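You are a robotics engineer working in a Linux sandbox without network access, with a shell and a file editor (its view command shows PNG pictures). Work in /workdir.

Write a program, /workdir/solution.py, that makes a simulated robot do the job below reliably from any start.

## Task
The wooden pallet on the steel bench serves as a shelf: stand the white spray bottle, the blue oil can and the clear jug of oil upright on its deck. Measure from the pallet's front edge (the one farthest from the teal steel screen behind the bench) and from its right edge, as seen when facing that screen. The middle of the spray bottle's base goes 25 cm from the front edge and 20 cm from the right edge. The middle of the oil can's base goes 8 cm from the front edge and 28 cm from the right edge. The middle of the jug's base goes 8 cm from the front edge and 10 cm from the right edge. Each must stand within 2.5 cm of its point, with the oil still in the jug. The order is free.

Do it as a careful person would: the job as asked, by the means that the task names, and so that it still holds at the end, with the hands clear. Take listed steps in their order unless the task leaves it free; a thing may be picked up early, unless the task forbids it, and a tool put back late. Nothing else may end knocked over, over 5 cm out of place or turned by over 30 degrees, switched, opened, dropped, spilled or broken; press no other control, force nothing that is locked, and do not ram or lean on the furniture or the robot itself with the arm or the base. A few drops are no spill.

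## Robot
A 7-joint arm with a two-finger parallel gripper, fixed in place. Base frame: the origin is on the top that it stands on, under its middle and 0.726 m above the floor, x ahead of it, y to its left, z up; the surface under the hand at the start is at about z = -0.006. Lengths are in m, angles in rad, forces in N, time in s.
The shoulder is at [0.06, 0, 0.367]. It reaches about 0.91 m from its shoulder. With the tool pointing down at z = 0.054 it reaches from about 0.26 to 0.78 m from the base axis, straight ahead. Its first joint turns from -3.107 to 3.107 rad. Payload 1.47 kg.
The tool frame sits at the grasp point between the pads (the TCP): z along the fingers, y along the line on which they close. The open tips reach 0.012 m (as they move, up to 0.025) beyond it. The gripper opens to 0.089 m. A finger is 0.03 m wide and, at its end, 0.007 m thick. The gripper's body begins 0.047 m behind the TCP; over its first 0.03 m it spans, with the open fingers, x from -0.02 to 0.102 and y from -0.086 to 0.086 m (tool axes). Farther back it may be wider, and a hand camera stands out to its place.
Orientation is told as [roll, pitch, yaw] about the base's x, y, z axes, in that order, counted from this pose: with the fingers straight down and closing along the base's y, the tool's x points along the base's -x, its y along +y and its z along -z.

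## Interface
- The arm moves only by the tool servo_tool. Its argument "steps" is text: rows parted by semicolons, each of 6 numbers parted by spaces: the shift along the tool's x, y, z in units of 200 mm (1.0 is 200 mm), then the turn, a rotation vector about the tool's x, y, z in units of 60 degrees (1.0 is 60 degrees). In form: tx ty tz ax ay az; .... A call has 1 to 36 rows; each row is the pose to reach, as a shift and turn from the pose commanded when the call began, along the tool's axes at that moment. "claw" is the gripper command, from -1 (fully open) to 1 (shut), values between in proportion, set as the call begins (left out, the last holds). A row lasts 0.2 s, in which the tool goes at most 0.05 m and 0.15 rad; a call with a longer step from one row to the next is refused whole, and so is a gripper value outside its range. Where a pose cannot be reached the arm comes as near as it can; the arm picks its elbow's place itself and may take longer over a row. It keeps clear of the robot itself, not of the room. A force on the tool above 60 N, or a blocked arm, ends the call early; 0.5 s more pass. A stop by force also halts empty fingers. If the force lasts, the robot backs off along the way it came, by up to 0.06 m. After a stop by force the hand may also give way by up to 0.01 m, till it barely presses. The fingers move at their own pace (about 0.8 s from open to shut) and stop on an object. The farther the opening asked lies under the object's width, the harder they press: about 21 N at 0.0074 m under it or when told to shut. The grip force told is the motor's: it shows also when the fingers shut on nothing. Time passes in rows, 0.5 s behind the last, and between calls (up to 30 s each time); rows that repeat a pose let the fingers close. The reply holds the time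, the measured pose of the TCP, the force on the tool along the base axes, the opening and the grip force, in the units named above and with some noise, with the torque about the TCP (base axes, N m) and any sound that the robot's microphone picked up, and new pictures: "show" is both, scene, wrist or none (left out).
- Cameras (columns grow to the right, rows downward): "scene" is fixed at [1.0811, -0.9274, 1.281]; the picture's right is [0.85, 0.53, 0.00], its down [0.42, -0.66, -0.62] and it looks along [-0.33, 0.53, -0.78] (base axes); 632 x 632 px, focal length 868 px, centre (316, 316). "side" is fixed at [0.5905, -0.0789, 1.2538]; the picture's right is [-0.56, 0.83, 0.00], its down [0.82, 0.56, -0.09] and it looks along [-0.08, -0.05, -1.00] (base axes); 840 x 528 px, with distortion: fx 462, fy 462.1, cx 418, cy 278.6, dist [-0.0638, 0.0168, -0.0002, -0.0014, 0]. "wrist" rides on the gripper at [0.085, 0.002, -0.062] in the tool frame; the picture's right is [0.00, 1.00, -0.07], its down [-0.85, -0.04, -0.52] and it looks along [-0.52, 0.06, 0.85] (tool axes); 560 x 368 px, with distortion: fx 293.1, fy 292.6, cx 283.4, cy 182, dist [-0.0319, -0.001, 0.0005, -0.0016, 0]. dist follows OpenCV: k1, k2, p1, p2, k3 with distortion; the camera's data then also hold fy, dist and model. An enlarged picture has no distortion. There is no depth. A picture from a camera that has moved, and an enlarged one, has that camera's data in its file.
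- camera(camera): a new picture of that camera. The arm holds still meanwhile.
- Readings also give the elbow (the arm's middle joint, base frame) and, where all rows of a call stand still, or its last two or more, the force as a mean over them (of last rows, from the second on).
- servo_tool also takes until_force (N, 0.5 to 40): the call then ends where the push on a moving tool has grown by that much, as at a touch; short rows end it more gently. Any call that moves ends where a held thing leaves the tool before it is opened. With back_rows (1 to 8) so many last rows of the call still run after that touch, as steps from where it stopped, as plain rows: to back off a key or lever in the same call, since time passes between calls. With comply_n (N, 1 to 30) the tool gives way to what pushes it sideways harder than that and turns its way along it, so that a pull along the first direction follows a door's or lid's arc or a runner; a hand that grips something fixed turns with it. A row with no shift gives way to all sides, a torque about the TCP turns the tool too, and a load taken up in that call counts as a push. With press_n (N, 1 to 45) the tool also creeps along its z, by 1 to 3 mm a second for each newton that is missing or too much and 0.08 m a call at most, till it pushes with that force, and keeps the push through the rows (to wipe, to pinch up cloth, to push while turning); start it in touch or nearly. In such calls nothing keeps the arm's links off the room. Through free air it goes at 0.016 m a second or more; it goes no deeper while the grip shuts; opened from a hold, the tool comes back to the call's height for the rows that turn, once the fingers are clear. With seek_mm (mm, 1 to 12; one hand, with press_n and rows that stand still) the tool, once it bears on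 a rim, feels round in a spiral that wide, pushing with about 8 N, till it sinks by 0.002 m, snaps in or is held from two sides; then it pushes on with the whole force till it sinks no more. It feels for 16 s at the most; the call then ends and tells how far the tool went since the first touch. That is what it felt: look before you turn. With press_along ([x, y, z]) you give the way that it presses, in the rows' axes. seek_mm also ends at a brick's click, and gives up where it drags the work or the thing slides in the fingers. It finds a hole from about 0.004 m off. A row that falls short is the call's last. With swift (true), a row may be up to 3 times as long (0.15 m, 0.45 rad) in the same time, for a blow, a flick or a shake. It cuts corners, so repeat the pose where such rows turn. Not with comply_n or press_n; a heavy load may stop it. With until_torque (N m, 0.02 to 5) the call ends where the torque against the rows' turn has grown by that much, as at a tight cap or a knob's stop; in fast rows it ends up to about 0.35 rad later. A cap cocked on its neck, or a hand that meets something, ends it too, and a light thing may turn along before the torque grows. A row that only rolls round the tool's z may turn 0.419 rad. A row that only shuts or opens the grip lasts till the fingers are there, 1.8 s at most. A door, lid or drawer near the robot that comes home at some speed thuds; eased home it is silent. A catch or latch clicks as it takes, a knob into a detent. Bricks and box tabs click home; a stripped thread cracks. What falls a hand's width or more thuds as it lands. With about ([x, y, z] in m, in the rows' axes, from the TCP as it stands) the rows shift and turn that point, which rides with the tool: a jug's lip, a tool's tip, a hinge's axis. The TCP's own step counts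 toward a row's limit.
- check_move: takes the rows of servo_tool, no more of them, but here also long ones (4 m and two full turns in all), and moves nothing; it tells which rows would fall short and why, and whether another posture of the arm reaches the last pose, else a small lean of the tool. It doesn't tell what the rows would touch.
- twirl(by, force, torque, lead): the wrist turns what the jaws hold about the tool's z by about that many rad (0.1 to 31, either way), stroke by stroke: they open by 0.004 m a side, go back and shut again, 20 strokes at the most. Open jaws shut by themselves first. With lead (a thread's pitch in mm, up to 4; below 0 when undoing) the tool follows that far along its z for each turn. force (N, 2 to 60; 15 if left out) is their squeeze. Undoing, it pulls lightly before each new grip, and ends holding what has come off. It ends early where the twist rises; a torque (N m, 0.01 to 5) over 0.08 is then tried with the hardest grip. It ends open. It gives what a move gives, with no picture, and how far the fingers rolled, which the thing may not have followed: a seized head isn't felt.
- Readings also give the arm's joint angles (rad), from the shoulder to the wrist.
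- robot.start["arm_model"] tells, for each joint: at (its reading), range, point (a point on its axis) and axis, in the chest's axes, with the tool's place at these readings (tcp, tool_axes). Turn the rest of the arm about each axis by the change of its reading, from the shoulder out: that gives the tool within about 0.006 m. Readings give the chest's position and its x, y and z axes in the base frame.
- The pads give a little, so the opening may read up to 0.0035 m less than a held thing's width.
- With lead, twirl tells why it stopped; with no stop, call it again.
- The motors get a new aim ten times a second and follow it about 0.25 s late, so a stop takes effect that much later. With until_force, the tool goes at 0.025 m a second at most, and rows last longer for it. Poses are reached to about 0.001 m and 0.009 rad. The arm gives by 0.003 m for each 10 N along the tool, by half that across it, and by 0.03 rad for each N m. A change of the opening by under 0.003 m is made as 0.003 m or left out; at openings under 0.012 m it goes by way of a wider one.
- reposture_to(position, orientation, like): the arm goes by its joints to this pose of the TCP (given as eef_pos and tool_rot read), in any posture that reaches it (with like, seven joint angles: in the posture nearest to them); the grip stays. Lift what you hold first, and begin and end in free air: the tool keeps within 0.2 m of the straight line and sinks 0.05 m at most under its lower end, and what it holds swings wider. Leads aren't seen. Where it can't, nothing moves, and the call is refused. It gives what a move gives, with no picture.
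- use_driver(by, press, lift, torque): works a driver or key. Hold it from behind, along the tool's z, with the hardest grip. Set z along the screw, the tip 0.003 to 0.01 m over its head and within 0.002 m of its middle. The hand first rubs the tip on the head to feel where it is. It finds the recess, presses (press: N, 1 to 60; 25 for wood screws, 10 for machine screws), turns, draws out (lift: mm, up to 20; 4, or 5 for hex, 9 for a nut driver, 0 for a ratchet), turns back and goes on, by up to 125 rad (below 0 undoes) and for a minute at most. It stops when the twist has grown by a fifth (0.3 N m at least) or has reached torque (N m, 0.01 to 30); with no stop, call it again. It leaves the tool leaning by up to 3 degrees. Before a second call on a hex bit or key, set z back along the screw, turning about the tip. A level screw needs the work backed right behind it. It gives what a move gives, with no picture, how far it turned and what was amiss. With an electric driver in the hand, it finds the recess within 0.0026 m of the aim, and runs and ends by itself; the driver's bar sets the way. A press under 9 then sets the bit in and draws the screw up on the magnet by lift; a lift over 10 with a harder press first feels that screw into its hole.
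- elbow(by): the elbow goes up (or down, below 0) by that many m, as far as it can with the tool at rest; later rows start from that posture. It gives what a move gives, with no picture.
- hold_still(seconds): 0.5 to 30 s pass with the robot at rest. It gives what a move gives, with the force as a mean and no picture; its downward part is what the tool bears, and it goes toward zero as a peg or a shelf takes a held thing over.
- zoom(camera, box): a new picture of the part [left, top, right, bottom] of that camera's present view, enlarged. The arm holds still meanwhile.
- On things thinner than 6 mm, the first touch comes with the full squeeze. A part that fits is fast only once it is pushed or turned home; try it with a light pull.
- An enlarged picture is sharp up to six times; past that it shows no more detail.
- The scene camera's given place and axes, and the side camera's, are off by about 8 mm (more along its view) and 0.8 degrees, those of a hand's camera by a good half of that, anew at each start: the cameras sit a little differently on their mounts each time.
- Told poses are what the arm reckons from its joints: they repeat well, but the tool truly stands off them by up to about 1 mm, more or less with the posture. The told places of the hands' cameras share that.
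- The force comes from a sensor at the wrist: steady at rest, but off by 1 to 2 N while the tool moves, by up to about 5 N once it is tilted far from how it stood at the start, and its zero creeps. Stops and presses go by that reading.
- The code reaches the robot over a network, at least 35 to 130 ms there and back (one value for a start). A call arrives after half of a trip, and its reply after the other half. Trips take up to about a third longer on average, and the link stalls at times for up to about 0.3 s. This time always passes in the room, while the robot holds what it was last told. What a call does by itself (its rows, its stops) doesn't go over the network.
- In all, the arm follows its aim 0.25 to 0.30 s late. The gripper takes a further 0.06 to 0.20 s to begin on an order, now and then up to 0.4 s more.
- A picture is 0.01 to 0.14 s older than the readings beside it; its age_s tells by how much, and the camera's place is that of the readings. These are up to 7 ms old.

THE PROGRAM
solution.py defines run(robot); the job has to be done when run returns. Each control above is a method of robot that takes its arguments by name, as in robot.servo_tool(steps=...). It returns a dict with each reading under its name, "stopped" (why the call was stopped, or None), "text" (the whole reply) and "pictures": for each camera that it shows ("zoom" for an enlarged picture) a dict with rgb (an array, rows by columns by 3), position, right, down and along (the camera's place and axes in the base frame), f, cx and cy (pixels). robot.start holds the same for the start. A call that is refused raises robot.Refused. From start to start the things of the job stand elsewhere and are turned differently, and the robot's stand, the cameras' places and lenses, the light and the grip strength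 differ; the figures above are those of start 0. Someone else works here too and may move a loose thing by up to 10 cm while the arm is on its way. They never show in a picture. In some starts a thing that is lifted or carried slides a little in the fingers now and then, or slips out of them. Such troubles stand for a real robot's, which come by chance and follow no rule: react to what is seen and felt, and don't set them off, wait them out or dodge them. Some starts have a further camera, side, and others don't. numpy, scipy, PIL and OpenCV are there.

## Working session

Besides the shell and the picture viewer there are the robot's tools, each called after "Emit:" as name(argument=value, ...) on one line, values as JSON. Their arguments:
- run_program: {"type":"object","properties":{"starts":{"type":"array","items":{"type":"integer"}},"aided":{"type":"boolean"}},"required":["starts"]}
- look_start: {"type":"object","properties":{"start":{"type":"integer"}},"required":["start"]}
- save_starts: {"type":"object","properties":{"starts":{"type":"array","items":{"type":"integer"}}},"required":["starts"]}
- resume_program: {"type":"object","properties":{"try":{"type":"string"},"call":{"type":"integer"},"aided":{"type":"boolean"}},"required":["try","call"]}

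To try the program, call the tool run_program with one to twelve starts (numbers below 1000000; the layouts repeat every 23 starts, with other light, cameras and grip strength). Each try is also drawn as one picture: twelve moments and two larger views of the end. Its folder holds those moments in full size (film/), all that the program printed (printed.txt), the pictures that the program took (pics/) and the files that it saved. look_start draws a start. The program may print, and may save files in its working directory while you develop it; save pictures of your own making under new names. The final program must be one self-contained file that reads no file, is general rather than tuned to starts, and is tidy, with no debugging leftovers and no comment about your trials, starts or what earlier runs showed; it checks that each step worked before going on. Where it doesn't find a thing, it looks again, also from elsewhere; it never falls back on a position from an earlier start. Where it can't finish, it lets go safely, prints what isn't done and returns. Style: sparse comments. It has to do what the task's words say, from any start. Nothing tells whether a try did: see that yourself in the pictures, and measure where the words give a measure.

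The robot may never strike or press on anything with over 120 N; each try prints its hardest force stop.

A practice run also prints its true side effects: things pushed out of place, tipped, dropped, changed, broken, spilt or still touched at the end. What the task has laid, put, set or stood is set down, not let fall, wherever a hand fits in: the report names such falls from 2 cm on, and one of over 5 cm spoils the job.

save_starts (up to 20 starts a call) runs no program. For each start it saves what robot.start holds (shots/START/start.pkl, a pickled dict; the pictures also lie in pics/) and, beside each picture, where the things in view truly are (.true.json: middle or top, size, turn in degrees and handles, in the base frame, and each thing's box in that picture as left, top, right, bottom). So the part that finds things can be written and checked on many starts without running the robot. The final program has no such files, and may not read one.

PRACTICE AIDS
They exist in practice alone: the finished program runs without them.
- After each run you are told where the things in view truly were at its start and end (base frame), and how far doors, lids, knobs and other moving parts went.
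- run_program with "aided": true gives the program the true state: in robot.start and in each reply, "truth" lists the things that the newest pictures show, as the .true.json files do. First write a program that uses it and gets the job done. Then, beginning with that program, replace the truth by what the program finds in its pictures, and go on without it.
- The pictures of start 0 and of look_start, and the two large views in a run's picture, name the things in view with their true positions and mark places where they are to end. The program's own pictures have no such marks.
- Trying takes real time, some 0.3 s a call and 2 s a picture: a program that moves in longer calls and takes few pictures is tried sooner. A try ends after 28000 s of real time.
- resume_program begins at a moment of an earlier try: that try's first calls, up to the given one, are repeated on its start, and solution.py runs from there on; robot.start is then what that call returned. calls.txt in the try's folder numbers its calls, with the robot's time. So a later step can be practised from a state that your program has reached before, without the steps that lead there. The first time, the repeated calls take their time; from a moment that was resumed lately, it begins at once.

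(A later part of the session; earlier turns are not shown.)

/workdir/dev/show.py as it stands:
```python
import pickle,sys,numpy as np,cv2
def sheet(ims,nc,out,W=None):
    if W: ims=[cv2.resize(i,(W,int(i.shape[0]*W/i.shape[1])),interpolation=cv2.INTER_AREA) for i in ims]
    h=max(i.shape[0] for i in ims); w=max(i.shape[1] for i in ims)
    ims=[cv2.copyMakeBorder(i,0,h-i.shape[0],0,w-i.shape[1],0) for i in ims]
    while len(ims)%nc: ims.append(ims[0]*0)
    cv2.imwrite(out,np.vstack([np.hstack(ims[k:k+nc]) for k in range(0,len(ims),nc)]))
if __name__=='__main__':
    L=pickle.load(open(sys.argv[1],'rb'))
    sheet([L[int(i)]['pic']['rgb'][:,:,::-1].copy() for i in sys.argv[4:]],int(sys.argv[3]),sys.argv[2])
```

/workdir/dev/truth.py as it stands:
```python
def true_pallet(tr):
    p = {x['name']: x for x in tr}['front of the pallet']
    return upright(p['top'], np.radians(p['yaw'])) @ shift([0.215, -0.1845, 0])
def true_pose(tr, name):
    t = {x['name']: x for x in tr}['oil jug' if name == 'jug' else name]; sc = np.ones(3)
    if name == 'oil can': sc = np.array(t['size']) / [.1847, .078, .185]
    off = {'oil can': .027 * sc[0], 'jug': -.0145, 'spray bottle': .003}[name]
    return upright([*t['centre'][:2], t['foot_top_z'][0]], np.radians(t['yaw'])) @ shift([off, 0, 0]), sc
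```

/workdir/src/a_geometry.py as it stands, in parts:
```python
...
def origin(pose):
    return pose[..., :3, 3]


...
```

```bash
cd /workdir && cat src/d_views.py src/e3_find.py
```

```text
# ---------------------------------------------------------------- the hand camera

def camera_pose(picture):
    rotation = Rotation.from_matrix(np.array([picture["right"], picture["down"], picture["along"]]).T)
    return make_pose(rotation.as_matrix(), picture["position"])


def sample(image, pixels, blending=cv2.INTER_LINEAR):
    flat = pixels.reshape(-1, 2).astype(np.float32)
    padded = np.pad(flat, ((0, 1024 - len(flat) % 1024), (0, 0))).reshape(-1, 1024, 2)
    values = cv2.remap(image, padded, None, blending)
    return values.reshape(-1, *image.shape[2:])[:len(flat)].reshape(pixels.shape[:-1] + image.shape[2:])


def blurred(image, sigma):
    return cv2.GaussianBlur(image, (0, 0), sigma)


def tints(rgb):
    """Log brightness, warmth (red over blue) and greenness. A colour cast only shifts them."""
    red, green, blue = np.moveaxis(np.log(rgb.astype(np.float32) + 4), -1, 0)
    return np.stack([(red + green + blue) / 3, red - blue, green - (red + blue) / 2], axis=-1)


def edge_field(rgb):
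    """Edges as vectors at twice their angle, about 1 long however strong their contrast."""
    image = blurred(np.log(rgb.astype(np.float32) + 40), 0.7)
    dx, dy = (cv2.Sobel(image, -1, *order, scale=1 / 8) for order in ((1, 0), (0, 1)))
    energy = (dx ** 2 + dy ** 2).sum(2)
    field = np.dstack([(dx ** 2 - dy ** 2).sum(2), 2 * (dx * dy).sum(2)])
    return field / (2.2 * blurred(energy, 2.5) + 3 * np.median(energy))[..., None]


def colour_field(tint):
    """By colour, how much each pixel is like it, from -1 to 1."""
    light, warmth, green = np.moveaxis(tint, -1, 0)

    def within(*margins):
        return np.clip(np.min(margins, axis=0), -1, 1)

    like = {"white": within((0.16 - np.abs(warmth + 0.03)) / 0.05, (0.11 - np.abs(green)) / 0.03, (light - 4.4) / 0.25),
            "green": within((green - 0.21) / 0.06, (0.45 - np.abs(warmth)) / 0.1, (light - 3.2) / 0.3),
            "blue": within((-warmth - green - 0.58) / 0.12, (0.04 - green) / 0.05, (light - 2.9) / 0.3),
            "oil": within((warmth - 0.48) / 0.12, (green - 0.16) / 0.05, (4.7 - light) / 0.2)}
    like["wood"] = (np.tanh(2 * (light - 4.5)) + np.tanh(6 * warmth)) / 2
    like["label"] = np.maximum(like["white"], like["green"])
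    return {colour: np.ascontiguousarray(image, np.float32) for colour, image in like.items()}


class View:
    def __init__(self, picture, tool, opening):
        self.rgb = np.ascontiguousarray(picture["rgb"], np.uint8)
        self.focal = picture["f"]
        self.centre = np.array([picture["cx"], picture["cy"]]) - 0.5
        if picture.get("dist") is not None:
            lens, ideal = (np.array([[self.focal, 0, self.centre[0]], [0, fy, self.centre[1]], [0, 0, 1]])
                           for fy in (picture["fy"], self.focal))
            self.rgb = cv2.undistort(self.rgb, lens, np.array(picture["dist"]), None, ideal)
        self.tool, self.opening, self.told = tool, opening, camera_pose(picture)
        self.tint = tints(blurred(self.rgb.astype(np.float32), 0.8))
        self.adjust(np.eye(4), np.zeros(3))

        free = np.pad(np.ones(np.subtract(self.rgb.shape[:2], 8), np.float32), 4)
        for side in (1, -1):
            finger = [(x, side * (opening / 2 + y), z) for x in (-0.02, 0.02)
                      for y, z in ((-0.005, 0.028), (0.013, 0.028), (-0.012, -0.05), (0.045, -0.05))]
            outline = self.project(transform(tool, np.array(finger)))
            cv2.fillConvexPoly(free, cv2.convexHull(outline.astype(np.int32)), 0)
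        self.free = free
        self.raw_edges = edge_field(self.rgb)
        edges = self.raw_edges * free[..., None]
        self.edges = {"sharp": edges, "soft": 2.5 * blurred(edges, 2.5)}

    def adjust(self, correction, cast):
        self.pose = self.told @ correction
        self.inverse = np.linalg.inv(self.pose)
        self.colours = colour_field(self.tint - cast)

    def edge_match(self, edges, strokes, colour=None):
        """How well strokes (..., 2, 3) run along edges of the picture, with the colour on their right alone."""
        ends = self.project(strokes.reshape(-1, 3)).reshape(strokes.shape[:-1] + (2,))
        middles, ways = (ends[..., 0, :] + ends[..., 1, :]) / 2, ends[..., 1, :] - ends[..., 0, :]
        dx, dy = np.moveaxis(ways, -1, 0) / (np.hypot(ways[..., 0], ways[..., 1]) + 1e-9)
        found = sample(edges, middles)
        match = found[..., 0] * (dy ** 2 - dx ** 2) - found[..., 1] * 2 * dx * dy
        if colour in self.colours:
            right = 2.5 * np.stack([-dy, dx], axis=-1)
            match += (sample(self.colours[colour], middles + right) - sample(self.colours[colour], middles - right)) / 4
        return match

    def project(self, points):
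        local = transform(self.inverse, points)
        return self.centre + self.focal * local[..., :2] / np.maximum(local[..., 2:], 1e-3)

    def rays(self, pixels):
        return np.c_[(pixels - self.centre) / self.focal, np.ones(len(pixels))] @ self.pose[:3, :3].T

    def on_level(self, pixels, height):
        rays = self.rays(pixels)
        return origin(self.pose) + rays * ((height - self.pose[2, 3]) / np.minimum(rays[:, 2], -1e-3))[:, None]


class Camera:
    def __init__(self, robot, arm):
        self.robot, self.arm = robot, arm
        self.lens = robot.start["pictures"]["wrist"]
        self.mount = np.linalg.inv(arm.tool) @ camera_pose(self.lens)
        self.correction, self.cast = np.eye(4), np.zeros(3)

    def adjust(self, views, correction, cast):
        self.correction, self.cast = correction, cast
        for view in views:
            view.adjust(correction, cast)

    def view(self, half_angle=None):
        """A picture, enlarged to reach this far (as a tangent) above and below its middle."""
        height, width = self.lens["rgb"].shape[:2]
        share = 1.0 if half_angle is None else 2 * half_angle * self.lens["f"] / height
        if share > 0.9:
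            picture = self.robot.camera(camera="wrist")["pictures"]["wrist"]
        else:
            box = [round(size * (1 + way * share) / 2) for way in (-1, 1) for size in (width, height)]
            picture = self.robot.zoom(camera="wrist", box=box)["pictures"]["zoom"]
        view = View(picture, self.arm.tool, self.arm.opening)
        view.adjust(self.correction, self.cast)
        return view


# ---------------------------------------------------------------- finding the things

@dataclass
class Sighting:
    pose: np.ndarray
    scale: np.ndarray
    quality: float = 0.0


def stretched(poses, scales):
    return poses * np.concatenate([scales, np.ones(scales.shape[:-1] + (1,))], axis=-1)[..., None, :]


def outline(thing, pose, view, spacing):
    """By colour, strokes in the thing's frame along the borders that the view should show."""
    parts = sorted(thing.parts, key=lambda part: -transform(view.inverse @ pose, part[1])[:, 2].mean())
    colours = np.array([""] + [colour for colour, _ in parts])
    paint, loops = np.zeros(view.free.shape, np.uint8), []
    for number, (_, corners) in enumerate(parts, 1):
        pixels = view.project(transform(pose, corners)).clip(-2000, 2000).astype(np.float32)
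        hull = cv2.convexHull(pixels, returnPoints=False)[:, 0]
        cv2.fillConvexPoly(paint, np.round(pixels[hull]).astype(np.int32), number)
        hull = np.r_[hull, hull[0]]
        run = np.r_[0, np.cumsum(np.linalg.norm(np.diff(pixels[hull], axis=0), axis=1))]
        pitch = spacing * view.focal / max(0.05, transform(view.inverse @ pose, corners)[:, 2].mean())
        stops = np.linspace(0, run[-1], 4 + int(run[-1] / pitch))
        loops.append(np.array([np.interp(stops, run, values) for values in corners[hull].T]).T)

    found = {}
    for number, loop in enumerate(loops, 1):
        pixels = view.project(transform(pose, loop))
        middles, right = (pixels[1:] + pixels[:-1]) / 2, unit(np.diff(pixels, axis=0))[:, ::-1] * [-1, 1]
        inside, outside = (sample(paint, middles + reach * right, cv2.INTER_NEAREST) for reach in (1, -2.5))
        shown = (inside == number) & (colours[outside] != colours[number])
        found.setdefault(colours[number], []).append(np.stack([loop[:-1], loop[1:]], axis=1)[shown])
    found = {colour: np.vstack(strokes) for colour, strokes in found.items()}
    found.update({colour: strokes[::round(spacing / 0.004)] for colour, strokes in thing.lines.items()})
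    return {colour: strokes[sample(view.free, view.project(transform(pose, strokes[:, 0]))) > 0.5]
            for colour, strokes in found.items()}


def refine(thing, views, sighting, reach, tilting=False, sizing=False, rounds=10):
    """Shift and turn the sighting by about reach, till its outline lies on the edges in the views."""
    kind, spacing = ("soft", 0.008) if reach > 0.003 else ("sharp", 0.004)
    outlines = [outline(thing, stretched(sighting.pose, sighting.scale), view, spacing) for view in views]
    count = sum(len(strokes) for borders in outlines for strokes in borders.values())
    pivot = transform(sighting.pose, np.array([thing.middle]) * UP)[0]

    def changed(changes):
        return (shift(pivot + changes[..., :3]) @ turn(changes[..., 3:6]) @ shift(-pivot) @ sighting.pose,
                sighting.scale + changes[..., [6, 7, 6]])

    def score(changes):
        poses, scales = changed(changes)
        match = sum(view.edge_match(view.edges[kind], posed(stretched(poses, scales), strokes), colour).sum(1)
                    for view, borders in zip(views, outlines) for colour, strokes in borders.items())
        return match / max(count, 0.2 / spacing) - 4 * ((scales - 1) ** 2).sum(1)

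    spread = reach * np.array([1, 1, tilting, 8 * tilting, 8 * tilting, 14, 5 * sizing, 7 * sizing])
    change, quality = climb(score, spread, draws=40 * rounds, rounds=rounds, brood=80)
    return Sighting(*changed(change), quality)


def rough_poses(thing, views, room, standing, near, reach):
    """Unlike poses, best first, in which the thing's colours cover like colours in the views."""
    random = np.random.default_rng(0)
    points, normals, colours = thing.facets
    points, extremes, middle = points * thing.scale, thing.extremes * thing.scale, np.array([thing.middle])
    groups = {colour: colours == colour for colour in np.unique(colours) if colour in views[0].colours}
    wobble = np.array([0, 0, 1] if standing else [1, 1, 1])

    def seated(poses, levels):
        return shift(np.outer(levels - transform(poses, extremes)[..., 2].min(1), UP)) @ poses

    def cover(poses):
        totals = dict.fromkeys(groups, 0.0)
        for view, (colour, group) in product(views, groups.items()):
            toward = unit(np.einsum("ni,nij->nj", origin(view.pose) - transform(poses, middle)[:, 0], poses[:, :3, :3]))
            facing = np.abs(toward @ normals[group].T) if colour == "oil" else np.maximum(0, toward @ normals[group].T)
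            pixels = view.project(transform(poses, points[group]))
            like = sample(view.colours[colour], pixels) * sample(view.free, pixels)
            totals[colour] += (facing * np.maximum(like, -0.3)).mean(1)
        return sum(np.sign(total) * np.sqrt(np.abs(total)) for total in totals.values())

    poses, levels = [np.zeros((0, 4, 4))], [np.zeros(0)]
    for view, (colour, group) in product(views, groups.items()):
        pixels = np.argwhere(blurred(view.colours[colour] * view.free, 1) > 0.2)[:, ::-1]
        if not len(pixels):
            continue
        count = (4000 if standing else 12000) // len(groups)
        yaw, roll = random.uniform(-np.pi, np.pi, (2, count))
        lean = np.radians(random.uniform(10, 150, count).clip(0, 90)) * wobble[0]
        level = room.pallet[2, 3] - PALLET_HEIGHT * random.integers(2, size=count)
        drawn = seated(turn(np.outer(yaw, UP)) @ turn(np.outer(lean, [1, 0, 0])) @ turn(np.outer(roll, UP)), level)
        anchors = transform(drawn, random.choice(points[group], (count, 1)))[:, 0]
        drawn = shift(view.on_level(random.choice(pixels, count), anchors[:, 2]) - anchors) @ drawn
        middles = transform(drawn, middle / 2)[:, 0]
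        possible = ((np.abs(room.ground(middles) - level) < 0.01) & (room.gap(middles, True) > 0)
                    & (np.linalg.norm((middles - near)[:, :2], axis=1) < reach))
        poses.append(drawn[possible])
        levels.append(level[possible])
    poses, levels = np.vstack(poses), np.hstack(levels)
    if not len(poses):
        return []
    scores = cover(poses)
    kept = np.argsort(-scores)[:300]
    poses, levels, scores = poses[kept], levels[kept], scores[kept]
    for size in np.linspace(1, 0.3, 15 if standing else 40):
        middles = transform(poses, middle / 2)[:, 0]
        move, spin = size * random.standard_normal((2, len(poses), 3))
        young = seated(shift(middles + 0.01 * move) @ turn(0.22 * spin * wobble) @ shift(-middles) @ poses, levels)
        young_scores = cover(young)
        better = young_scores > scores
        poses[better], scores[better] = young[better], young_scores[better]

    places, distinct = transform(poses, extremes), []
    for k in np.argsort(-scores):
        if scores[k] > 0 and all(np.linalg.norm(places[k] - places[j], axis=1).max() > 0.035 for j in distinct):
            distinct.append(k)
    return poses[distinct[:24]]


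def rim_poses(thing, views, room, near, reach):
    """Upright poses in which the thing's rim lies on edges in the views, whatever the colours."""
    axis = np.arange(-reach, reach, 0.006)
    spots = (near + np.dstack([*np.meshgrid(axis, axis), np.zeros((len(axis), len(axis)))])).reshape(-1, 3)
    spots[:, 2] = room.ground(spots)
    spots = spots[room.gap(spots + 0.05 * UP, True) > 0.03]
    rim, scores = thing.lines["rim"][::5], np.zeros(len(spots))
    for view in views:
        shown = np.flatnonzero(sample(view.free, view.project(spots + rim.mean(axis=(0, 1)))))
        for part in np.split(shown, range(5000, len(shown), 5000)):
            scores[part] += view.edge_match(view.edges["soft"], spots[part, None, None] + rim).mean(1)
    poses = []
    while len(poses) < 10 and len(spots):
        best = spots[np.argmax(scores)]
        poses.append(shift(best))
        apart = np.linalg.norm(spots - best, axis=1) > 0.04
        spots, scores = spots[apart], scores[apart]
    return poses


def search(thing, views, room, near, reach, standing=True, sizing=False):
    """The best sighting of the thing within reach of a point, if any."""
    def tried(poses):
        return [refine(thing, views, Sighting(pose, thing.scale), 0.009, not standing, rounds=3) for pose in poses]

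    def best_refined(sightings, count, reach):
        sightings = sorted(sightings, key=lambda sighting: -sighting.quality)[:count]
        return [refine(thing, views, sighting, reach, not standing, sizing) for sighting in sightings]

    sightings = tried(rough_poses(thing, views, room, standing, near, reach))
    if "rim" in thing.lines:
        sightings += tried(rim_poses(thing, views, room, near, reach))
    if not sightings:
        return None
    sightings = best_refined(best_refined(sightings, 6, 0.008), 4, 0.003)
    leader = max(sightings, key=lambda sighting: sighting.quality)
    turned = tried(leader.pose @ turn(np.outer(np.radians(range(20, 360, 20)), UP)))
    sightings += best_refined(best_refined(turned, 4, 0.005), 3, 0.003)
    return best_refined(best_refined(sightings, 2, 0.002), 1, 0.001)[0]


def search_any_way_up(thing, views, room, near, reach, sizing=False):
    """A credible sighting of the thing, if any: upright, unless a fallen one fits clearly better."""
    best = search(thing, views, room, near, reach, sizing=sizing)
    fallen = search(thing, views, room, near, reach, standing=False) if thing.may_lie else None
    if fallen and lean_of(fallen.pose) > FALLEN_LEAN and (not best or fallen.quality > best.quality + 0.06):
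        best = fallen
    return best if best and best.quality > thing.least_quality else None


def has_moved(thing, view, room, must_show=False):
    in_view = sample(view.free, view.project(transform(thing.pose, thing.coarse_skin))).mean() > 0.3
    if not (in_view or must_show):
        return False
    here = refine(thing, [view], Sighting(thing.pose, thing.scale), 0.0015, rounds=5)
    if must_show and here.quality < 0.22:
        return True
    if thing.fallen():
        return False
    found = search(thing, [view], room, origin(thing.pose), 0.15)
    return bool(found and found.quality > max(thing.least_quality, here.quality + 0.12)
                and np.linalg.norm(origin(found.pose) - origin(thing.pose)) > 0.008)
```

```bash
cd /workdir && cat dev/trace.py dev/notes.sh dev/env.py; ls runs; cat build.sh
```

```text
# ---- development tracing only
import pickle, time, traceback
np.set_printoptions(precision=3, suppress=True, linewidth=170)
LOG = []; NOTES = open('notes.txt', 'w'); STACK = []; NOW = [0]
def note(*a): print('%6.1f' % NOW[0], ' ' * len(STACK), *a, file=NOTES, flush=True)
def brief(x):
    if isinstance(x, Thing): return x.name
    if isinstance(x, Sighting): return 'at %s yaw %.0f lean %.0f s %s q %.2f' % (origin(x.pose), np.degrees(yaw_of(x.pose)), np.degrees(lean_of(x.pose)), x.scale[:2].round(2), x.quality)
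    if isinstance(x, Pick): return 'cost %.2f %s %s' % (x.cost, origin(x.grasp.pose), x.grasp.pose[:3, 2])
    if isinstance(x, Carry): return 'cost %.2f' % x.cost
    if isinstance(x, tuple) and len(x) == 2 and getattr(x[0], 'shape', 0) == (4, 4): return '%s yaw %.1f q %.2f' % (origin(x[0]), np.degrees(yaw_of(x[0])), x[1])
    if isinstance(x, (bool, np.bool_, type(None))): return str(x)
    return ''
def traced(name, f, show=True):
    def g(*a, **k):
        tag = ' '.join([name] + [x.name for x in a if isinstance(x, Thing)]); STACK.append(tag)
        try: r = f(*a, **k)
        except Exception as e: STACK.pop(); note(tag, 'RAISED', repr(e)); raise
        STACK.pop()
        if show: note(tag, '#%d' % len(LOG), '->', brief(r))
        return r
    return g
for n in ('search', 'has_moved', 'spot_pallet', 'fit_pallet', 'plan_carry'): globals()[n] = traced(n, globals()[n])
for n in ('survey', 'find_pallet', 'sweep', 'measure', 'watch', 'approach', 'carry', 'touch_down', 'let_go', 'plan', 'handle'): setattr(Job, n, traced(n, getattr(Job, n), n in ('plan', 'measure', 'sweep', 'survey')))
class Spy:
    def __init__(s, r):
        s.r = r; s.start = dict(r.start); s.Refused = r.Refused; s.known = {}
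        if s.start.get('time', 1) > 0:
            s.start.update(r.hold_still(seconds=.5)); s.start['pictures'] = r.camera(camera='wrist')['pictures']
    def __getattr__(s, n):
        def f(**k):
            try: o = getattr(s.r, n)(**k)
            except s.Refused as e: note('REFUSED', n, e); raise
            NOW[0] = o.get('time', NOW[0]); s.known.update({t['name']: t for t in o.get('truth', [])})
            if o['stopped']: note('STOPPED', o['stopped'][:90])
            if 'heard' in o: note('HEARD', o['heard'])
            if 'eef_pos' in o and any(t.startswith(('carry', 'let_go', 'approach')) for t in STACK) and n != 'reposture_to':
                note(STACK[-1], n, o['eef_pos'], 'w', o['gripper_width'], 'g', o['gripper_force'], 'F', o['contact_force'], 'M', o['moment'], *[(t['centre'], t['foot_top_z'][0], t['tilt']) for t in o.get('truth', []) if t['name'].endswith(JOB[0].last.name)])
            for p in o['pictures'].values():
                a = JOB[0].arm; p = dict(p); p['rgb'] = cv2.imencode('.png', p['rgb'])[1]
                LOG.append(dict(tag='/'.join(STACK), cam='wrist', pic=p, tool=a.tool, q=a.angles, w=a.opening, truth=list(s.known.values()), things=[(t.pose, t.scale) for t in JOB[0].things]))
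            return o
        return f
JOB = []; _init = Job.__init__; _run = run
def _i(s, r): JOB.append(s); _init(s, r)
Job.__init__ = _i
def run(robot):
    try: _run(Spy(robot))
    finally:
        j = JOB[0]
        pickle.dump(dict(log=LOG, cal=(j.camera.correction, j.camera.cast, j.pallet), things=[(t.pose, t.scale) for t in j.things], start={k: v for k, v in robot.start.items() if k != 'pictures'}), open('trace.pkl', 'wb'))
grep -v -e 'has_moved.*False' -e '      search' -e ' measure ' -e 'plan_carry.*cost' /workdir/runs/$(echo $1 | sed s/_/_start/)/notes.txt | sed 's/spray bottle/spray/; s/servo_tool/sv/; s/hold_still/hs/; s/oil can/can/; s/  */ /g' | cut -c1-170
import pickle,glob,sys,time,os
sys.path.insert(0,'/workdir/dev')
from show import sheet
exec(''.join(open(f).read() for f in sorted(glob.glob('/workdir/src/[a-e]*.py'))))
exec(open('/workdir/dev/truth.py').read())
np.set_printoptions(precision=2,suppress=True,linewidth=200)
LOGS=sorted(p for p in glob.glob('/workdir/runs/*/log.pkl') if p.split('/')[-2][:3]>='008' and '008_start5' not in p and '008_start13' not in p)
def load(p): return [l for l in pickle.load(open(p,'rb')) if l['cam']=='wrist']
def nm(p): return p.split('/')[-2].replace('_start','_')
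def mk(l,c=None):
    v=View(l['pic'],l['tool'],l['w']); v.log=l
    if c: v.adjust(*c[:2])
    return v
def calib(p,redo=False):
    f=p.replace('log.pkl','cal.pkl')
    if os.path.exists(f) and not redo: return pickle.load(open(f,'rb'))
    L=load(p); S=[mk(l) for l in L if l['tag']=='survey'][:5]; P=[mk(l) for l in L if l['tag']=='pallet']
    p0,q0=spot_pallet(S); c=mount_correction(S+P)
    for v in S+P: v.adjust(c,np.zeros(3))
    p1,q1=fit_pallet(P,p0); r=(c,colour_cast(S+P,p1),p1,p0,q0,q1); pickle.dump(r,open(f,'wb')); return r
def trace(run):
    T=pickle.load(open(glob.glob('/workdir/runs/%s/trace.pkl'%run.replace('_','_start'))[0],'rb'))
    for l in T['log']: l['pic']['rgb']=cv2.imdecode(l['pic']['rgb'],1)
    return T
def ol(v,t,s,K=400): return draw(v,t,s.pose,s.scale,K=K,cols=np.vstack(list(outline(t,stretched(s.pose,s.scale),v,.004).values())))
def br(s): return 'None' if s is None else '%s yaw %4.0f lean %2.0f s %s q %.2f'%((origin(s.pose)*1e3).round(),np.degrees(yaw_of(s.pose)),np.degrees(lean_of(s.pose)),s.scale,s.quality)
003_start3
004_start11
004_start2
005_start14
006_start14
007_start16
007_start30
008_start13
008_start4
008_start5
009_start0
009_start13
009_start5
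009_start6
010_start107
010_start17
010_start208
010_start309
010_start410
010_start511
010_start612
010_start713
011_start309
011_start4
011_start713
012_start4
012_start713
013_start713
014_start6
014_start713
cat src/[a-g]*.py "$@" > solution.py && python3 -m py_compile solution.py
```

```bash
cd /workdir && sh dev/notes.sh 014_6; grep -n -B3 'has_moved.*True' runs/014_start6/notes.txt
```

```text
 15.2 survey #5 -> 
 15.2 spot_pallet #5 -> [ 0.592 -0.16 0.125] yaw 180.0 q 0.52
 28.4 fit_pallet #8 -> [ 0.634 -0.162 0.123] yaw -178.7 q 1.41
 28.4 search spray #8 -> at [ 0.529 0.064 -0.007] yaw -180 lean 0 s [1. 1.] q 1.11
 28.4 search spray #8 -> at [ 0.529 0.061 -0.001] yaw -180 lean 0 s [1. 1.] q 1.17
 28.4 search can #8 -> at [ 0.673 0.046 -0.007] yaw -93 lean 0 s [1. 1.] q 0.65
 28.4 search can #8 -> at [ 0.673 0.045 -0.009] yaw -93 lean 1 s [1. 1.] q 0.65
 28.4 search jug #8 -> at [ 0.356 -0.071 -0.007] yaw 177 lean 0 s [1. 1.] q 0.43
 55.5 search spray #10 -> at [ 0.528 0.063 -0.007] yaw 179 lean 0 s [1.01 1. ] q 0.98
 55.5 search spray #10 -> at [ 0.529 0.064 -0.004] yaw 180 lean 0 s [1. 1.] q 1.00
 69.6 search can #12 -> at [ 0.673 0.046 -0.007] yaw -93 lean 0 s [0.98 0.95] q 0.77
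 69.6 search can #12 -> at [ 0.675 0.043 -0.01 ] yaw -93 lean 1 s [1. 1.] q 0.60
 79.7 search jug #14 -> at [ 0.358 -0.071 -0.007] yaw -178 lean 0 s [1.01 1.01] q 0.51
 79.7 plan spray #14 -> cost 1.84 [ 0.001 -0.003 0.207] [-0.174 0.984 -0.035]
 92.2 approach spray sv [0.5184, 0.1245, 0.2005] w 0.0889 g 0.0 F [0.3, -0.4, -0.4] M [-0.09, -0.01, -0.03] ([0.531, 0.063, 0.13], -0.005, 0)
 96.2 approach spray sv [0.518, 0.1243, 0.2003] w 0.0451 g 0.1 F [0.0, -0.3, -0.5] M [-0.09, -0.01, 0.02] ([0.531, 0.063, 0.13], -0.005, 0)
 99.3 approach spray sv [0.5276, 0.0651, 0.2004] w 0.0449 g 0.1 F [-1.2, 0.4, -0.9] M [-0.11, 0.0, 0.0] ([0.531, 0.062, 0.131], -0.005, 1)
 102.3 carry spray hs [0.5276, 0.0652, 0.2003] w 0.0449 g 0.0 F [-1.4, 0.5, -0.9] M [-0.1, -0.01, 0.02] ([0.531, 0.062, 0.131], -0.005, 1)
 103.9 carry spray sv [0.5278, 0.0654, 0.2005] w 0.0319 g 27.6 F [0.4, 0.5, -0.5] M [-0.14, 0.04, -0.01] ([0.531, 0.063, 0.13], -0.005, 0)
 109.8 carry spray sv [0.8384, -0.4044, 0.3608] w 0.0319 g 27.7 F [0.2, -0.2, -8.6] M [-0.09, -0.04, -0.02] ([0.842, -0.406, 0.287], 0.152, 0)
 111.1 carry spray hs [0.8383, -0.4047, 0.3605] w 0.0319 g 27.7 F [0.2, -0.2, -8.6] M [-0.09, -0.04, -0.02] ([0.842, -0.406, 0.286], 0.151, 0)
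 113.3 STOPPED stopped in row 8: the force on the tool changed by as much as was asked; the commanded pos
 113.3 touch_down sv [0.8386, -0.4056, 0.3348] w 0.0319 g 27.8 F [0.6, -0.7, -3.8] M [-0.09, -0.07, -0.04] ([0.842, -0.407, 0.26], 0.125, 0)
 114.4 touch_down hs [0.8386, -0.4056, 0.3348] w 0.0319 g 27.8 F [0.6, -0.7, -4.2] M [-0.07, -0.07, -0.02] ([0.842, -0.407, 0.26], 0.125, 0)
 116.6 let_go spray sv [0.8376, -0.4049, 0.3339] w 0.0444 g 0.0 F [-0.9, -0.8, -0.2] M [-0.09, -0.09, -0.04] ([0.843, -0.406, 0.261], 0.125, 0)
 118.7 let_go spray sv [0.8038, -0.3553, 0.328] w 0.0449 g 0.0 F [0.2, -0.4, -0.7] M [-0.1, -0.05, -0.01] ([0.842, -0.407, 0.26], 0.125, 0)
 131.8 search spray #19 -> at [ 0.84 -0.408 0.123] yaw -155 lean 0 s [1.01 0.99] q 0.80
 131.8 search spray #19 -> at [ 0.84 -0.408 0.122] yaw -155 lean 0 s [1.01 1. ] q 0.83
 131.8 plan can #19 -> cost 2.83 [-0.015 -0.005 0.151] [ 0.413 0.766 -0.492]
 146.5 approach can sv [0.6095, 0.0634, 0.1443] w 0.0889 g 0.1 F [0.3, 0.1, 0.2] M [0.0, 0.02, -0.03] ([0.674, 0.073, 0.085], -0.005, 0)
 146.5 has_moved spray #21 -> True
 146.5 watch can RAISED Setback("the spray isn't where it was")
 146.5 approach can RAISED Setback("the spray isn't where it was")
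 159.5 search can #23 -> at [ 0.673 0.046 -0.007] yaw -93 lean 0 s [0.98 0.95] q 0.71
 159.5 search can #23 -> at [ 0.673 0.045 -0.006] yaw -93 lean 1 s [0.98 0.95] q 0.72
 172.6 search spray #25 -> at [ 0.84 -0.408 0.123] yaw -155 lean 0 s [1.01 1. ] q 0.87
 172.6 search spray #25 -> at [ 0.839 -0.407 0.123] yaw -155 lean 0 s [1.01 0.99] q 0.88
 183.5 search jug #27 -> at [ 0.358 -0.071 -0.007] yaw -178 lean 0 s [1. 1.01] q 0.53
 183.5 plan can #27 -> cost 3.10 [-0.013 -0.006 0.149] [ 0.166 0.966 -0.198]
 197.2 approach can sv [0.6088, 0.0628, 0.1429] w 0.0889 g 0.0 F [0.4, 0.4, -1.1] M [-0.05, -0.12, -0.05] ([0.674, 0.073, 0.085], -0.005, 0)
 197.2 has_moved spray #29 -> True
 197.2 watch can RAISED Setback("the spray isn't where it was")
 197.2 approach can RAISED Setback("the spray isn't where it was")
 211.4 search can #31 -> at [ 0.673 0.045 -0.007] yaw -93 lean 0 s [0.98 0.95] q 0.75
 211.4 search can #31 -> at [ 0.673 0.045 -0.006] yaw -93 lean 0 s [0.98 0.95] q 0.75
 223.2 search spray #33 -> at [ 0.841 -0.41 0.123] yaw -155 lean 0 s [1. 1.03] q 0.75
 223.2 search spray #33 -> at [ 0.84 -0.409 0.121] yaw -155 lean 0 s [1.01 1. ] q 0.80
 232.9 search jug #35 -> at [ 0.358 -0.071 -0.007] yaw -180 lean 0 s [1.01 1.01] q 0.50
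 232.9 plan can #35 -> cost 3.12 [-0.014 -0.005 0.15 ] [ 0.302 0.883 -0.36 ]
 244.6 approach can sv [0.6094, 0.063, 0.1428] w 0.0889 g 0.1 F [0.8, 0.5, 0.2] M [-0.01, 0.09, -0.11] ([0.674, 0.073, 0.085], -0.005, 0)
 248.0 approach can sv [0.6086, 0.0629, 0.1428] w 0.0499 g 0.2 F [0.7, 0.1, -0.5] M [-0.04, -0.03, -0.06] ([0.674, 0.073, 0.085], -0.005, 0)
 250.9 approach can sv [0.6688, 0.0593, 0.143] w 0.0499 g 0.2 F [0.7, 0.0, -0.6] M [-0.02, -0.03, -0.06] ([0.674, 0.073, 0.085], -0.005, 0)
 253.8 carry can hs [0.6686, 0.0596, 0.143] w 0.0499 g 0.0 F [0.7, 0.1, -0.6] M [-0.03, -0.03, -0.07] ([0.674, 0.073, 0.085], -0.005, 0)
 255.8 carry can sv [0.6688, 0.0602, 0.1439] w 0.0112 g 27.7 F [-0.1, 0.2, 2.3] M [0.13, 0.1, -0.05] ([0.673, 0.069, 0.085], -0.009, 3)
 260.0 carry can sv [0.912, -0.2215, 0.3018] w 0.0108 g 27.9 F [0.7, 0.0, -3.5] M [0.05, 0.0, -0.07] ([0.919, -0.214, 0.243], 0.148, 3)
 261.1 carry can hs [0.912, -0.2212, 0.3019] w 0.0108 g 27.7 F [0.6, 0.0, -3.5] M [0.05, 0.0, -0.06] ([0.919, -0.214, 0.243], 0.148, 3)
 263.5 STOPPED stopped in row 9: the force on the tool changed by as much as was asked; the commanded pos
 263.5 touch_down sv [0.9127, -0.2214, 0.2741] w 0.0108 g 27.8 F [1.1, 0.1, -1.0] M [0.07, -0.09, -0.06] ([0.919, -0.214, 0.215], 0.121, 3)
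 264.5 touch_down hs [0.9126, -0.2215, 0.2741] w 0.0108 g 27.6 F [1.2, 0.1, -0.8] M [0.09, -0.09, -0.05] ([0.919, -0.214, 0.215], 0.121, 3)
 266.1 let_go can sv [0.9126, -0.2215, 0.2741] w 0.0504 g 0.0 F [0.6, 0.0, -0.4] M [-0.02, -0.01, -0.04] ([0.919, -0.218, 0.215], 0.125, 0)
 268.3 let_go can sv [0.8527, -0.2133, 0.2741] w 0.0504 g 0.0 F [1.0, 0.2, -0.7] M [-0.04, -0.02, -0.1] ([0.919, -0.218, 0.215], 0.125, 0)
 280.9 search can #40 -> at [ 0.914 -0.245 0.123] yaw -101 lean 0 s [0.98 0.94] q 0.71
 280.9 search can #40 -> at [ 0.914 -0.245 0.123] yaw -101 lean 0 s [0.98 0.95] q 0.70
 280.9 plan jug #40 -> cost 1.01 [ 0.005 -0.057 0.12 ] [ 0.2 0.095 -0.975]
 297.5 approach jug sv [0.3532, -0.0146, 0.1793] w 0.0889 g 0.1 F [-0.1, 0.3, -0.3] M [-0.05, 0.01, 0.02] ([0.343, -0.072, 0.068], -0.005, 0)
 300.5 approach jug sv [0.353, -0.0145, 0.1796] w 0.0444 g 0.1 F [0.1, 0.4, 0.0] M [-0.07, 0.02, 0.02] ([0.343, -0.072, 0.068], -0.005, 0)
 303.8 approach jug sv [0.3526, -0.0147, 0.1133] w 0.0444 g 0.1 F [0.4, 0.5, 0.1] M [-0.08, 0.06, 0.01] ([0.343, -0.072, 0.068], -0.005, 0)
 305.9 carry jug hs [0.3526, -0.0146, 0.1134] w 0.0444 g 0.0 F [0.5, 0.5, 0.1] M [-0.07, 0.07, 0.02] ([0.343, -0.072, 0.068], -0.005, 0)
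 307.7 carry jug sv [0.3527, -0.0143, 0.1133] w 0.0059 g 27.9 F [0.1, 0.3, 0.3] M [0.13, 0.04, 0.02] ([0.341, -0.069, 0.069], -0.005, 1)
 312.2 carry jug sv [0.6961, -0.1996, 0.2734] w 0.0059 g 27.8 F [0.4, 0.3, -4.6] M [0.13, 0.21, 0.0] ([0.721, -0.249, 0.229], 0.155, 1)
 313.3 carry jug hs [0.6959, -0.1992, 0.2733] w 0.0059 g 28.1 F [0.4, 0.4, -4.7] M [0.13, 0.23, 0.0] ([0.721, -0.249, 0.229], 0.155, 1)
 315.7 STOPPED stopped in row 9: the force on the tool changed by as much as was asked; the commanded pos
 315.7 touch_down sv [0.6963, -0.1993, 0.2435] w 0.0059 g 27.8 F [0.5, 0.3, -2.2] M [0.16, 0.15, 0.01] ([0.722, -0.249, 0.199], 0.124, 2)
 316.7 touch_down hs [0.6959, -0.1993, 0.2436] w 0.0059 g 28.3 F [0.0, 0.1, -2.2] M [0.14, 0.22, -0.01] ([0.721, -0.249, 0.199], 0.125, 1)
 318.5 let_go jug sv [0.6964, -0.1993, 0.2436] w 0.044 g 0.1 F [0.3, 0.1, -0.1] M [-0.03, 0.05, 0.0] ([0.722, -0.248, 0.198], 0.125, 0)
 320.9 let_go jug sv [0.6972, -0.1992, 0.3084] w 0.044 g 0.0 F [0.3, 0.2, -0.2] M [-0.04, 0.03, 0.01] ([0.722, -0.248, 0.198], 0.125, 0)
 329.9 search jug #45 -> at [ 0.735 -0.239 0.123] yaw -143 lean 0 s [1.01 0.99] q 0.57
 338.8 search spray #47 -> at [ 0.839 -0.408 0.123] yaw -155 lean 0 s [1.01 0.99] q 0.87
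 338.8 search spray #47 -> at [ 0.84 -0.408 0.126] yaw -155 lean 0 s [1. 1.03] q 0.79
 353.1 search can #49 -> at [ 0.914 -0.245 0.123] yaw -101 lean 0 s [0.98 0.94] q 0.64
 353.1 search can #49 -> at [ 0.914 -0.245 0.124] yaw -101 lean 1 s [0.98 0.94] q 0.68
54- 142.1     has_moved jug #20 -> False
55- 146.5    approach oil can servo_tool [0.6095, 0.0634, 0.1443] w 0.0889 g 0.1 F [0.3, 0.1, 0.2] M [0.0, 0.02, -0.03] ([0.674, 0.073, 0.085], -0.005, 0)
56- 146.5      search spray bottle #21 -> at [ 0.844 -0.425  0.123] yaw -134 lean 0 s [1.01 0.99] q 0.86
57: 146.5     has_moved spray bottle #21 -> True
--
73- 193.8     has_moved jug #28 -> False
74- 197.2    approach oil can servo_tool [0.6088, 0.0628, 0.1429] w 0.0889 g 0.0 F [0.4, 0.4, -1.1] M [-0.05, -0.12, -0.05] ([0.674, 0.073, 0.085], -0.005, 0)
75- 197.2      search spray bottle #29 -> at [ 0.845 -0.422  0.123] yaw 49 lean 0 s [1.01 1.  ] q 0.86
76: 197.2     has_moved spray bottle #29 -> True
```

```bash
cd /workdir && sh dev/notes.sh 014_713 | grep -v search | cut -c1-150
```

```text
 14.1 survey #5 -> 
 14.1 spot_pallet #5 -> [ 0.4 -0.224 0.125] yaw 180.0 q 0.56
 30.1 fit_pallet #8 -> [ 0.41 -0.229 0.123] yaw -179.5 q 1.61
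 86.1 plan spray #14 -> cost 1.12 [ 0.001 -0.003 0.206] [-0.174 0.984 -0.035]
 98.4 approach spray sv [0.5572, -0.0187, 0.1995] w 0.0888 g 0.0 F [-0.2, -0.6, -0.7] M [-0.11, -0.07, 0.07] ([0.574, -0.081, 0.129], -0.006, 0)
 101.4 approach spray sv [0.5568, -0.0195, 0.1992] w 0.0451 g 0.0 F [-0.3, -0.4, -0.3] M [-0.05, -0.06, 0.06] ([0.574, -0.081, 0.129], -0.006, 0)
 104.4 approach spray sv [0.57, -0.0772, 0.1986] w 0.0451 g 0.1 F [-1.5, 0.0, -0.4] M [-0.07, -0.06, 0.05] ([0.575, -0.081, 0.129], -0.006, 0)
 106.5 carry spray hs [0.5702, -0.077, 0.1986] w 0.0451 g 0.0 F [-1.9, -0.2, -1.0] M [-0.05, -0.03, 0.08] ([0.575, -0.08, 0.129], -0.006, 0)
 108.0 carry spray sv [0.5712, -0.0775, 0.1987] w 0.0319 g 27.6 F [-0.1, -0.7, 0.1] M [0.02, 0.05, 0.1] ([0.574, -0.08, 0.129], -0.006, 0)
 112.8 carry spray sv [0.6134, -0.4749, 0.3596] w 0.0319 g 28.4 F [-0.2, -0.6, -8.3] M [-0.03, -0.04, 0.01] ([0.615, -0.479, 0.29], 0.155, 0)
 113.8 carry spray hs [0.6134, -0.4748, 0.3596] w 0.0319 g 27.8 F [-0.3, -0.5, -8.2] M [-0.02, -0.04, 0.02] ([0.615, -0.479, 0.29], 0.155, 0)
 116.2 STOPPED stopped in row 9: the force on the tool changed by as much as was asked; the commanded pos
 116.2 touch_down sv [0.6139, -0.4752, 0.3286] w 0.0319 g 27.7 F [-0.1, -0.6, -3.9] M [-0.03, 0.02, 0.04] ([0.615, -0.479, 0.259], 0.124, 0)
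 117.3 touch_down hs [0.6135, -0.4747, 0.3287] w 0.0319 g 28.2 F [0.0, -0.8, -4.7] M [-0.08, -0.01, 0.05] ([0.615, -0.479, 0.259], 0.124, 0)
 119.5 let_go spray sv [0.613, -0.4743, 0.3278] w 0.0444 g 0.0 F [-1.8, -0.1, 0.3] M [-0.05, -0.07, 0.03] ([0.615, -0.479, 0.259], 0.124, 0)
 121.7 let_go spray sv [0.6316, -0.4173, 0.321] w 0.0449 g 0.0 F [-0.2, -0.6, -0.1] M [-0.01, -0.06, 0.0] ([0.615, -0.479, 0.259], 0.124, 0)
 127.4 plan can #18 -> cost 2.35 [-0.013 -0.005 0.142] [ 0.302 0.883 -0.36 ]
 137.6 approach can sv [0.8184, 0.0254, 0.1357] w 0.0888 g 0.1 F [-0.1, -0.1, -0.4] M [-0.05, -0.06, 0.04] ([0.883, 0.035, 0.08], -0.006, 0)
 140.4 approach can sv [0.818, 0.0252, 0.1353] w 0.0499 g 0.1 F [0.1, -0.2, -0.6] M [-0.06, -0.08, 0.04] ([0.883, 0.035, 0.08], -0.006, 0)
 143.4 approach can sv [0.8779, 0.0222, 0.1346] w 0.0499 g 0.0 F [0.0, -0.3, -0.6] M [-0.05, -0.08, 0.05] ([0.883, 0.035, 0.08], -0.006, 0)
 145.4 carry can hs [0.8778, 0.0225, 0.1345] w 0.0499 g 0.1 F [0.0, -0.3, -0.4] M [-0.04, -0.06, 0.07] ([0.883, 0.035, 0.08], -0.006, 0)
 147.1 carry can sv [0.8786, 0.0225, 0.1359] w 0.0108 g 28.4 F [0.2, 0.1, 1.9] M [0.13, -0.13, 0.08] ([0.883, 0.031, 0.081], -0.01, 3)
 149.4 STOPPED stopped in row 9: the held thing left the tool; the commanded pose is now the measured one
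 149.4 carry can sv [0.7326, -0.0952, 0.1876] w 0.0 g 20.4 F [0.1, -0.5, -0.8] M [-0.06, -0.09, 0.05] ([0.803, 0.0, 0.08], -0.006, 0)
 150.5 carry can hs [0.7328, -0.0952, 0.1877] w 0.0 g 20.4 F [0.2, -0.4, -0.5] M [-0.05, -0.06, 0.04] ([0.803, 0.0, 0.08], -0.006, 0)
 150.5 carry can RAISED Setback('it left the hand')
 152.3 let_go can sv [0.7328, -0.0952, 0.1876] w 0.0497 g 0.0 F [0.2, -0.2, -0.3] M [-0.04, -0.05, 0.03] ([0.803, 0.0, 0.08], -0.006, 0)
 154.4 let_go can sv [0.6745, -0.0785, 0.1882] w 0.0499 g 0.2 F [0.3, -0.4, -0.3] M [-0.03, -0.04, 0.04] ([0.803, 0.0, 0.08], -0.006, 0)
 200.5 plan can #29 -> cost 0.92 [-0.008 0. 0.151] [-0.342 0. -0.94 ]
 211.7 approach can sv [0.7883, -0.0082, 0.215] w 0.0888 g 0.1 F [-0.4, 0.0, -0.2] M [-0.02, -0.05, -0.01] ([0.803, 0.0, 0.08], -0.006, 0)
 214.4 approach can sv [0.7876, -0.0083, 0.2138] w 0.0701 g 0.1 F [-0.4, 0.2, -0.6] M [-0.04, -0.05, -0.01] ([0.803, 0.0, 0.08], -0.006, 0)
 217.8 approach can sv [0.7873, -0.0086, 0.1439] w 0.0696 g 0.1 F [-0.2, 0.0, -0.6] M [-0.02, -0.04, 0.01] ([0.803, 0.0, 0.08], -0.006, 0)
 220.1 carry can hs [0.7872, -0.0086, 0.1441] w 0.0696 g 0.1 F [-0.2, -0.1, -0.8] M [0.0, -0.05, 0.02] ([0.803, 0.0, 0.08], -0.006, 0)
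 221.9 carry can sv [0.7873, -0.0087, 0.144] w 0.0084 g 28.5 F [0.2, -0.1, -0.6] M [-0.03, 0.0, 0.0] ([0.803, 0.0, 0.08], -0.006, 0)
 226.4 carry can sv [0.6958, -0.313, 0.3033] w 0.0084 g 28.5 F [-0.7, 0.1, -3.2] M [-0.07, -0.13, 0.04] ([0.707, -0.329, 0.234], 0.145, 2)
 227.5 carry can hs [0.6959, -0.3132, 0.3034] w 0.0084 g 28.0 F [-0.7, 0.1, -3.1] M [-0.06, -0.13, 0.05] ([0.707, -0.329, 0.235], 0.145, 2)
 229.7 STOPPED stopped in row 8: the force on the tool changed by as much as was asked; the commanded pos
 229.7 touch_down sv [0.6957, -0.3145, 0.2805] w 0.0084 g 28.0 F [-0.9, -0.2, -2.5] M [-0.03, -0.13, 0.06] ([0.706, -0.329, 0.211], 0.124, 1)
 230.7 touch_down hs [0.6958, -0.3136, 0.2804] w 0.0084 g 27.4 F [-0.8, 0.0, -2.7] M [-0.05, -0.15, 0.05] ([0.706, -0.328, 0.211], 0.124, 1)
 232.0 STOPPED stopped in row 4: the force on the tool changed by as much as was asked; the commanded pos
 232.0 touch_down sv [0.6957, -0.3136, 0.2798] w 0.0084 g 28.0 F [-0.9, -0.1, -2.4] M [-0.1, -0.18, 0.06] ([0.706, -0.328, 0.21], 0.124, 0)
 233.1 touch_down hs [0.6959, -0.3136, 0.2799] w 0.0084 g 28.0 F [-0.6, -0.3, -2.9] M [0.0, -0.11, 0.05] ([0.706, -0.328, 0.21], 0.124, 0)
 234.8 let_go can sv [0.6961, -0.314, 0.2801] w 0.0696 g 0.0 F [-0.5, 0.1, -0.4] M [-0.04, -0.09, 0.02] ([0.707, -0.328, 0.21], 0.124, 0)
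 237.2 let_go can sv [0.6958, -0.3135, 0.3501] w 0.0696 g 0.0 F [-0.7, 0.0, -0.6] M [-0.05, -0.11, 0.04] ([0.707, -0.328, 0.21], 0.124, 0)
 244.7 plan jug #34 -> cost 1.01 [ 0.005 -0.057 0.118] [ 0.2 0.095 -0.975]
 259.0 approach jug sv [0.2802, 0.1153, 0.1771] w 0.0883 g 0.0 F [-0.6, 0.1, -0.2] M [-0.03, -0.08, 0.02] ([0.27, 0.058, 0.067], -0.006, 0)
 262.1 approach jug sv [0.2801, 0.1153, 0.1771] w 0.0439 g 0.0 F [-0.4, 0.0, -0.5] M [-0.02, -0.06, 0.02] ([0.27, 0.058, 0.067], -0.006, 0)
 265.4 approach jug sv [0.2803, 0.1154, 0.1111] w 0.0439 g 0.0 F [-0.4, 0.2, -0.3] M [-0.03, -0.05, 0.02] ([0.27, 0.058, 0.067], -0.006, 0)
 267.6 carry jug hs [0.2802, 0.1155, 0.1111] w 0.0439 g 0.1 F [-0.4, 0.1, -0.4] M [-0.03, -0.04, 0.02] ([0.27, 0.058, 0.067], -0.006, 0)
 269.4 carry jug sv [0.2801, 0.1154, 0.1108] w 0.006 g 27.4 F [-0.7, -0.3, -0.5] M [0.16, -0.09, 0.03] ([0.267, 0.061, 0.067], -0.006, 1)
 274.0 carry jug sv [0.5526, -0.2685, 0.271] w 0.0055 g 27.7 F [-0.7, 0.2, -5.3] M [0.13, -0.27, 0.02] ([0.502, -0.293, 0.226], 0.15, 2)
 275.1 carry jug hs [0.5525, -0.2686, 0.2711] w 0.0055 g 27.5 F [-0.4, 0.0, -5.1] M [0.17, -0.24, 0.01] ([0.502, -0.293, 0.226], 0.15, 2)
 277.3 STOPPED stopped in row 8: the force on the tool changed by as much as was asked; the commanded pos
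 277.3 touch_down sv [0.5529, -0.268, 0.2435] w 0.006 g 27.1 F [-0.4, 0.0, -4.4] M [0.1, -0.23, 0.0] ([0.502, -0.292, 0.199], 0.122, 3)
 278.3 touch_down hs [0.5521, -0.2678, 0.2433] w 0.006 g 26.9 F [0.2, 0.1, -3.9] M [0.11, -0.25, 0.02] ([0.502, -0.292, 0.199], 0.122, 2)
 279.5 STOPPED stopped in row 3: the force on the tool changed by as much as was asked; the commanded pos
 279.5 touch_down sv [0.553, -0.269, 0.2434] w 0.006 g 27.4 F [-0.8, 0.3, -2.7] M [0.0, -0.2, -0.01] ([0.502, -0.294, 0.199], 0.122, 3)
 280.5 touch_down hs [0.5524, -0.2679, 0.2435] w 0.006 g 27.8 F [-0.4, 0.0, -3.7] M [-0.01, -0.27, 0.02] ([0.502, -0.293, 0.199], 0.122, 2)
 282.1 let_go jug sv [0.5524, -0.2679, 0.2435] w 0.0439 g 0.1 F [-0.3, 0.1, -0.4] M [-0.01, -0.03, 0.01] ([0.503, -0.291, 0.197], 0.124, 0)
 284.5 let_go jug sv [0.5519, -0.2685, 0.3102] w 0.0439 g 0.1 F [-0.5, 0.1, -0.5] M [-0.01, -0.03, 0.01] ([0.503, -0.291, 0.197], 0.124, 0)
```

```bash
cd /workdir && python3 - <<'E'
import re
p='src/e3_find.py'; s=open(p).read()
s=s.replace("origin(thing.pose)) > 0.008)","origin(thing.pose)) > (0.008 if must_show else 0.03))")
open(p,'w').write(s)
E
sh build.sh dev/trace.py
```

```text
(no output)
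```

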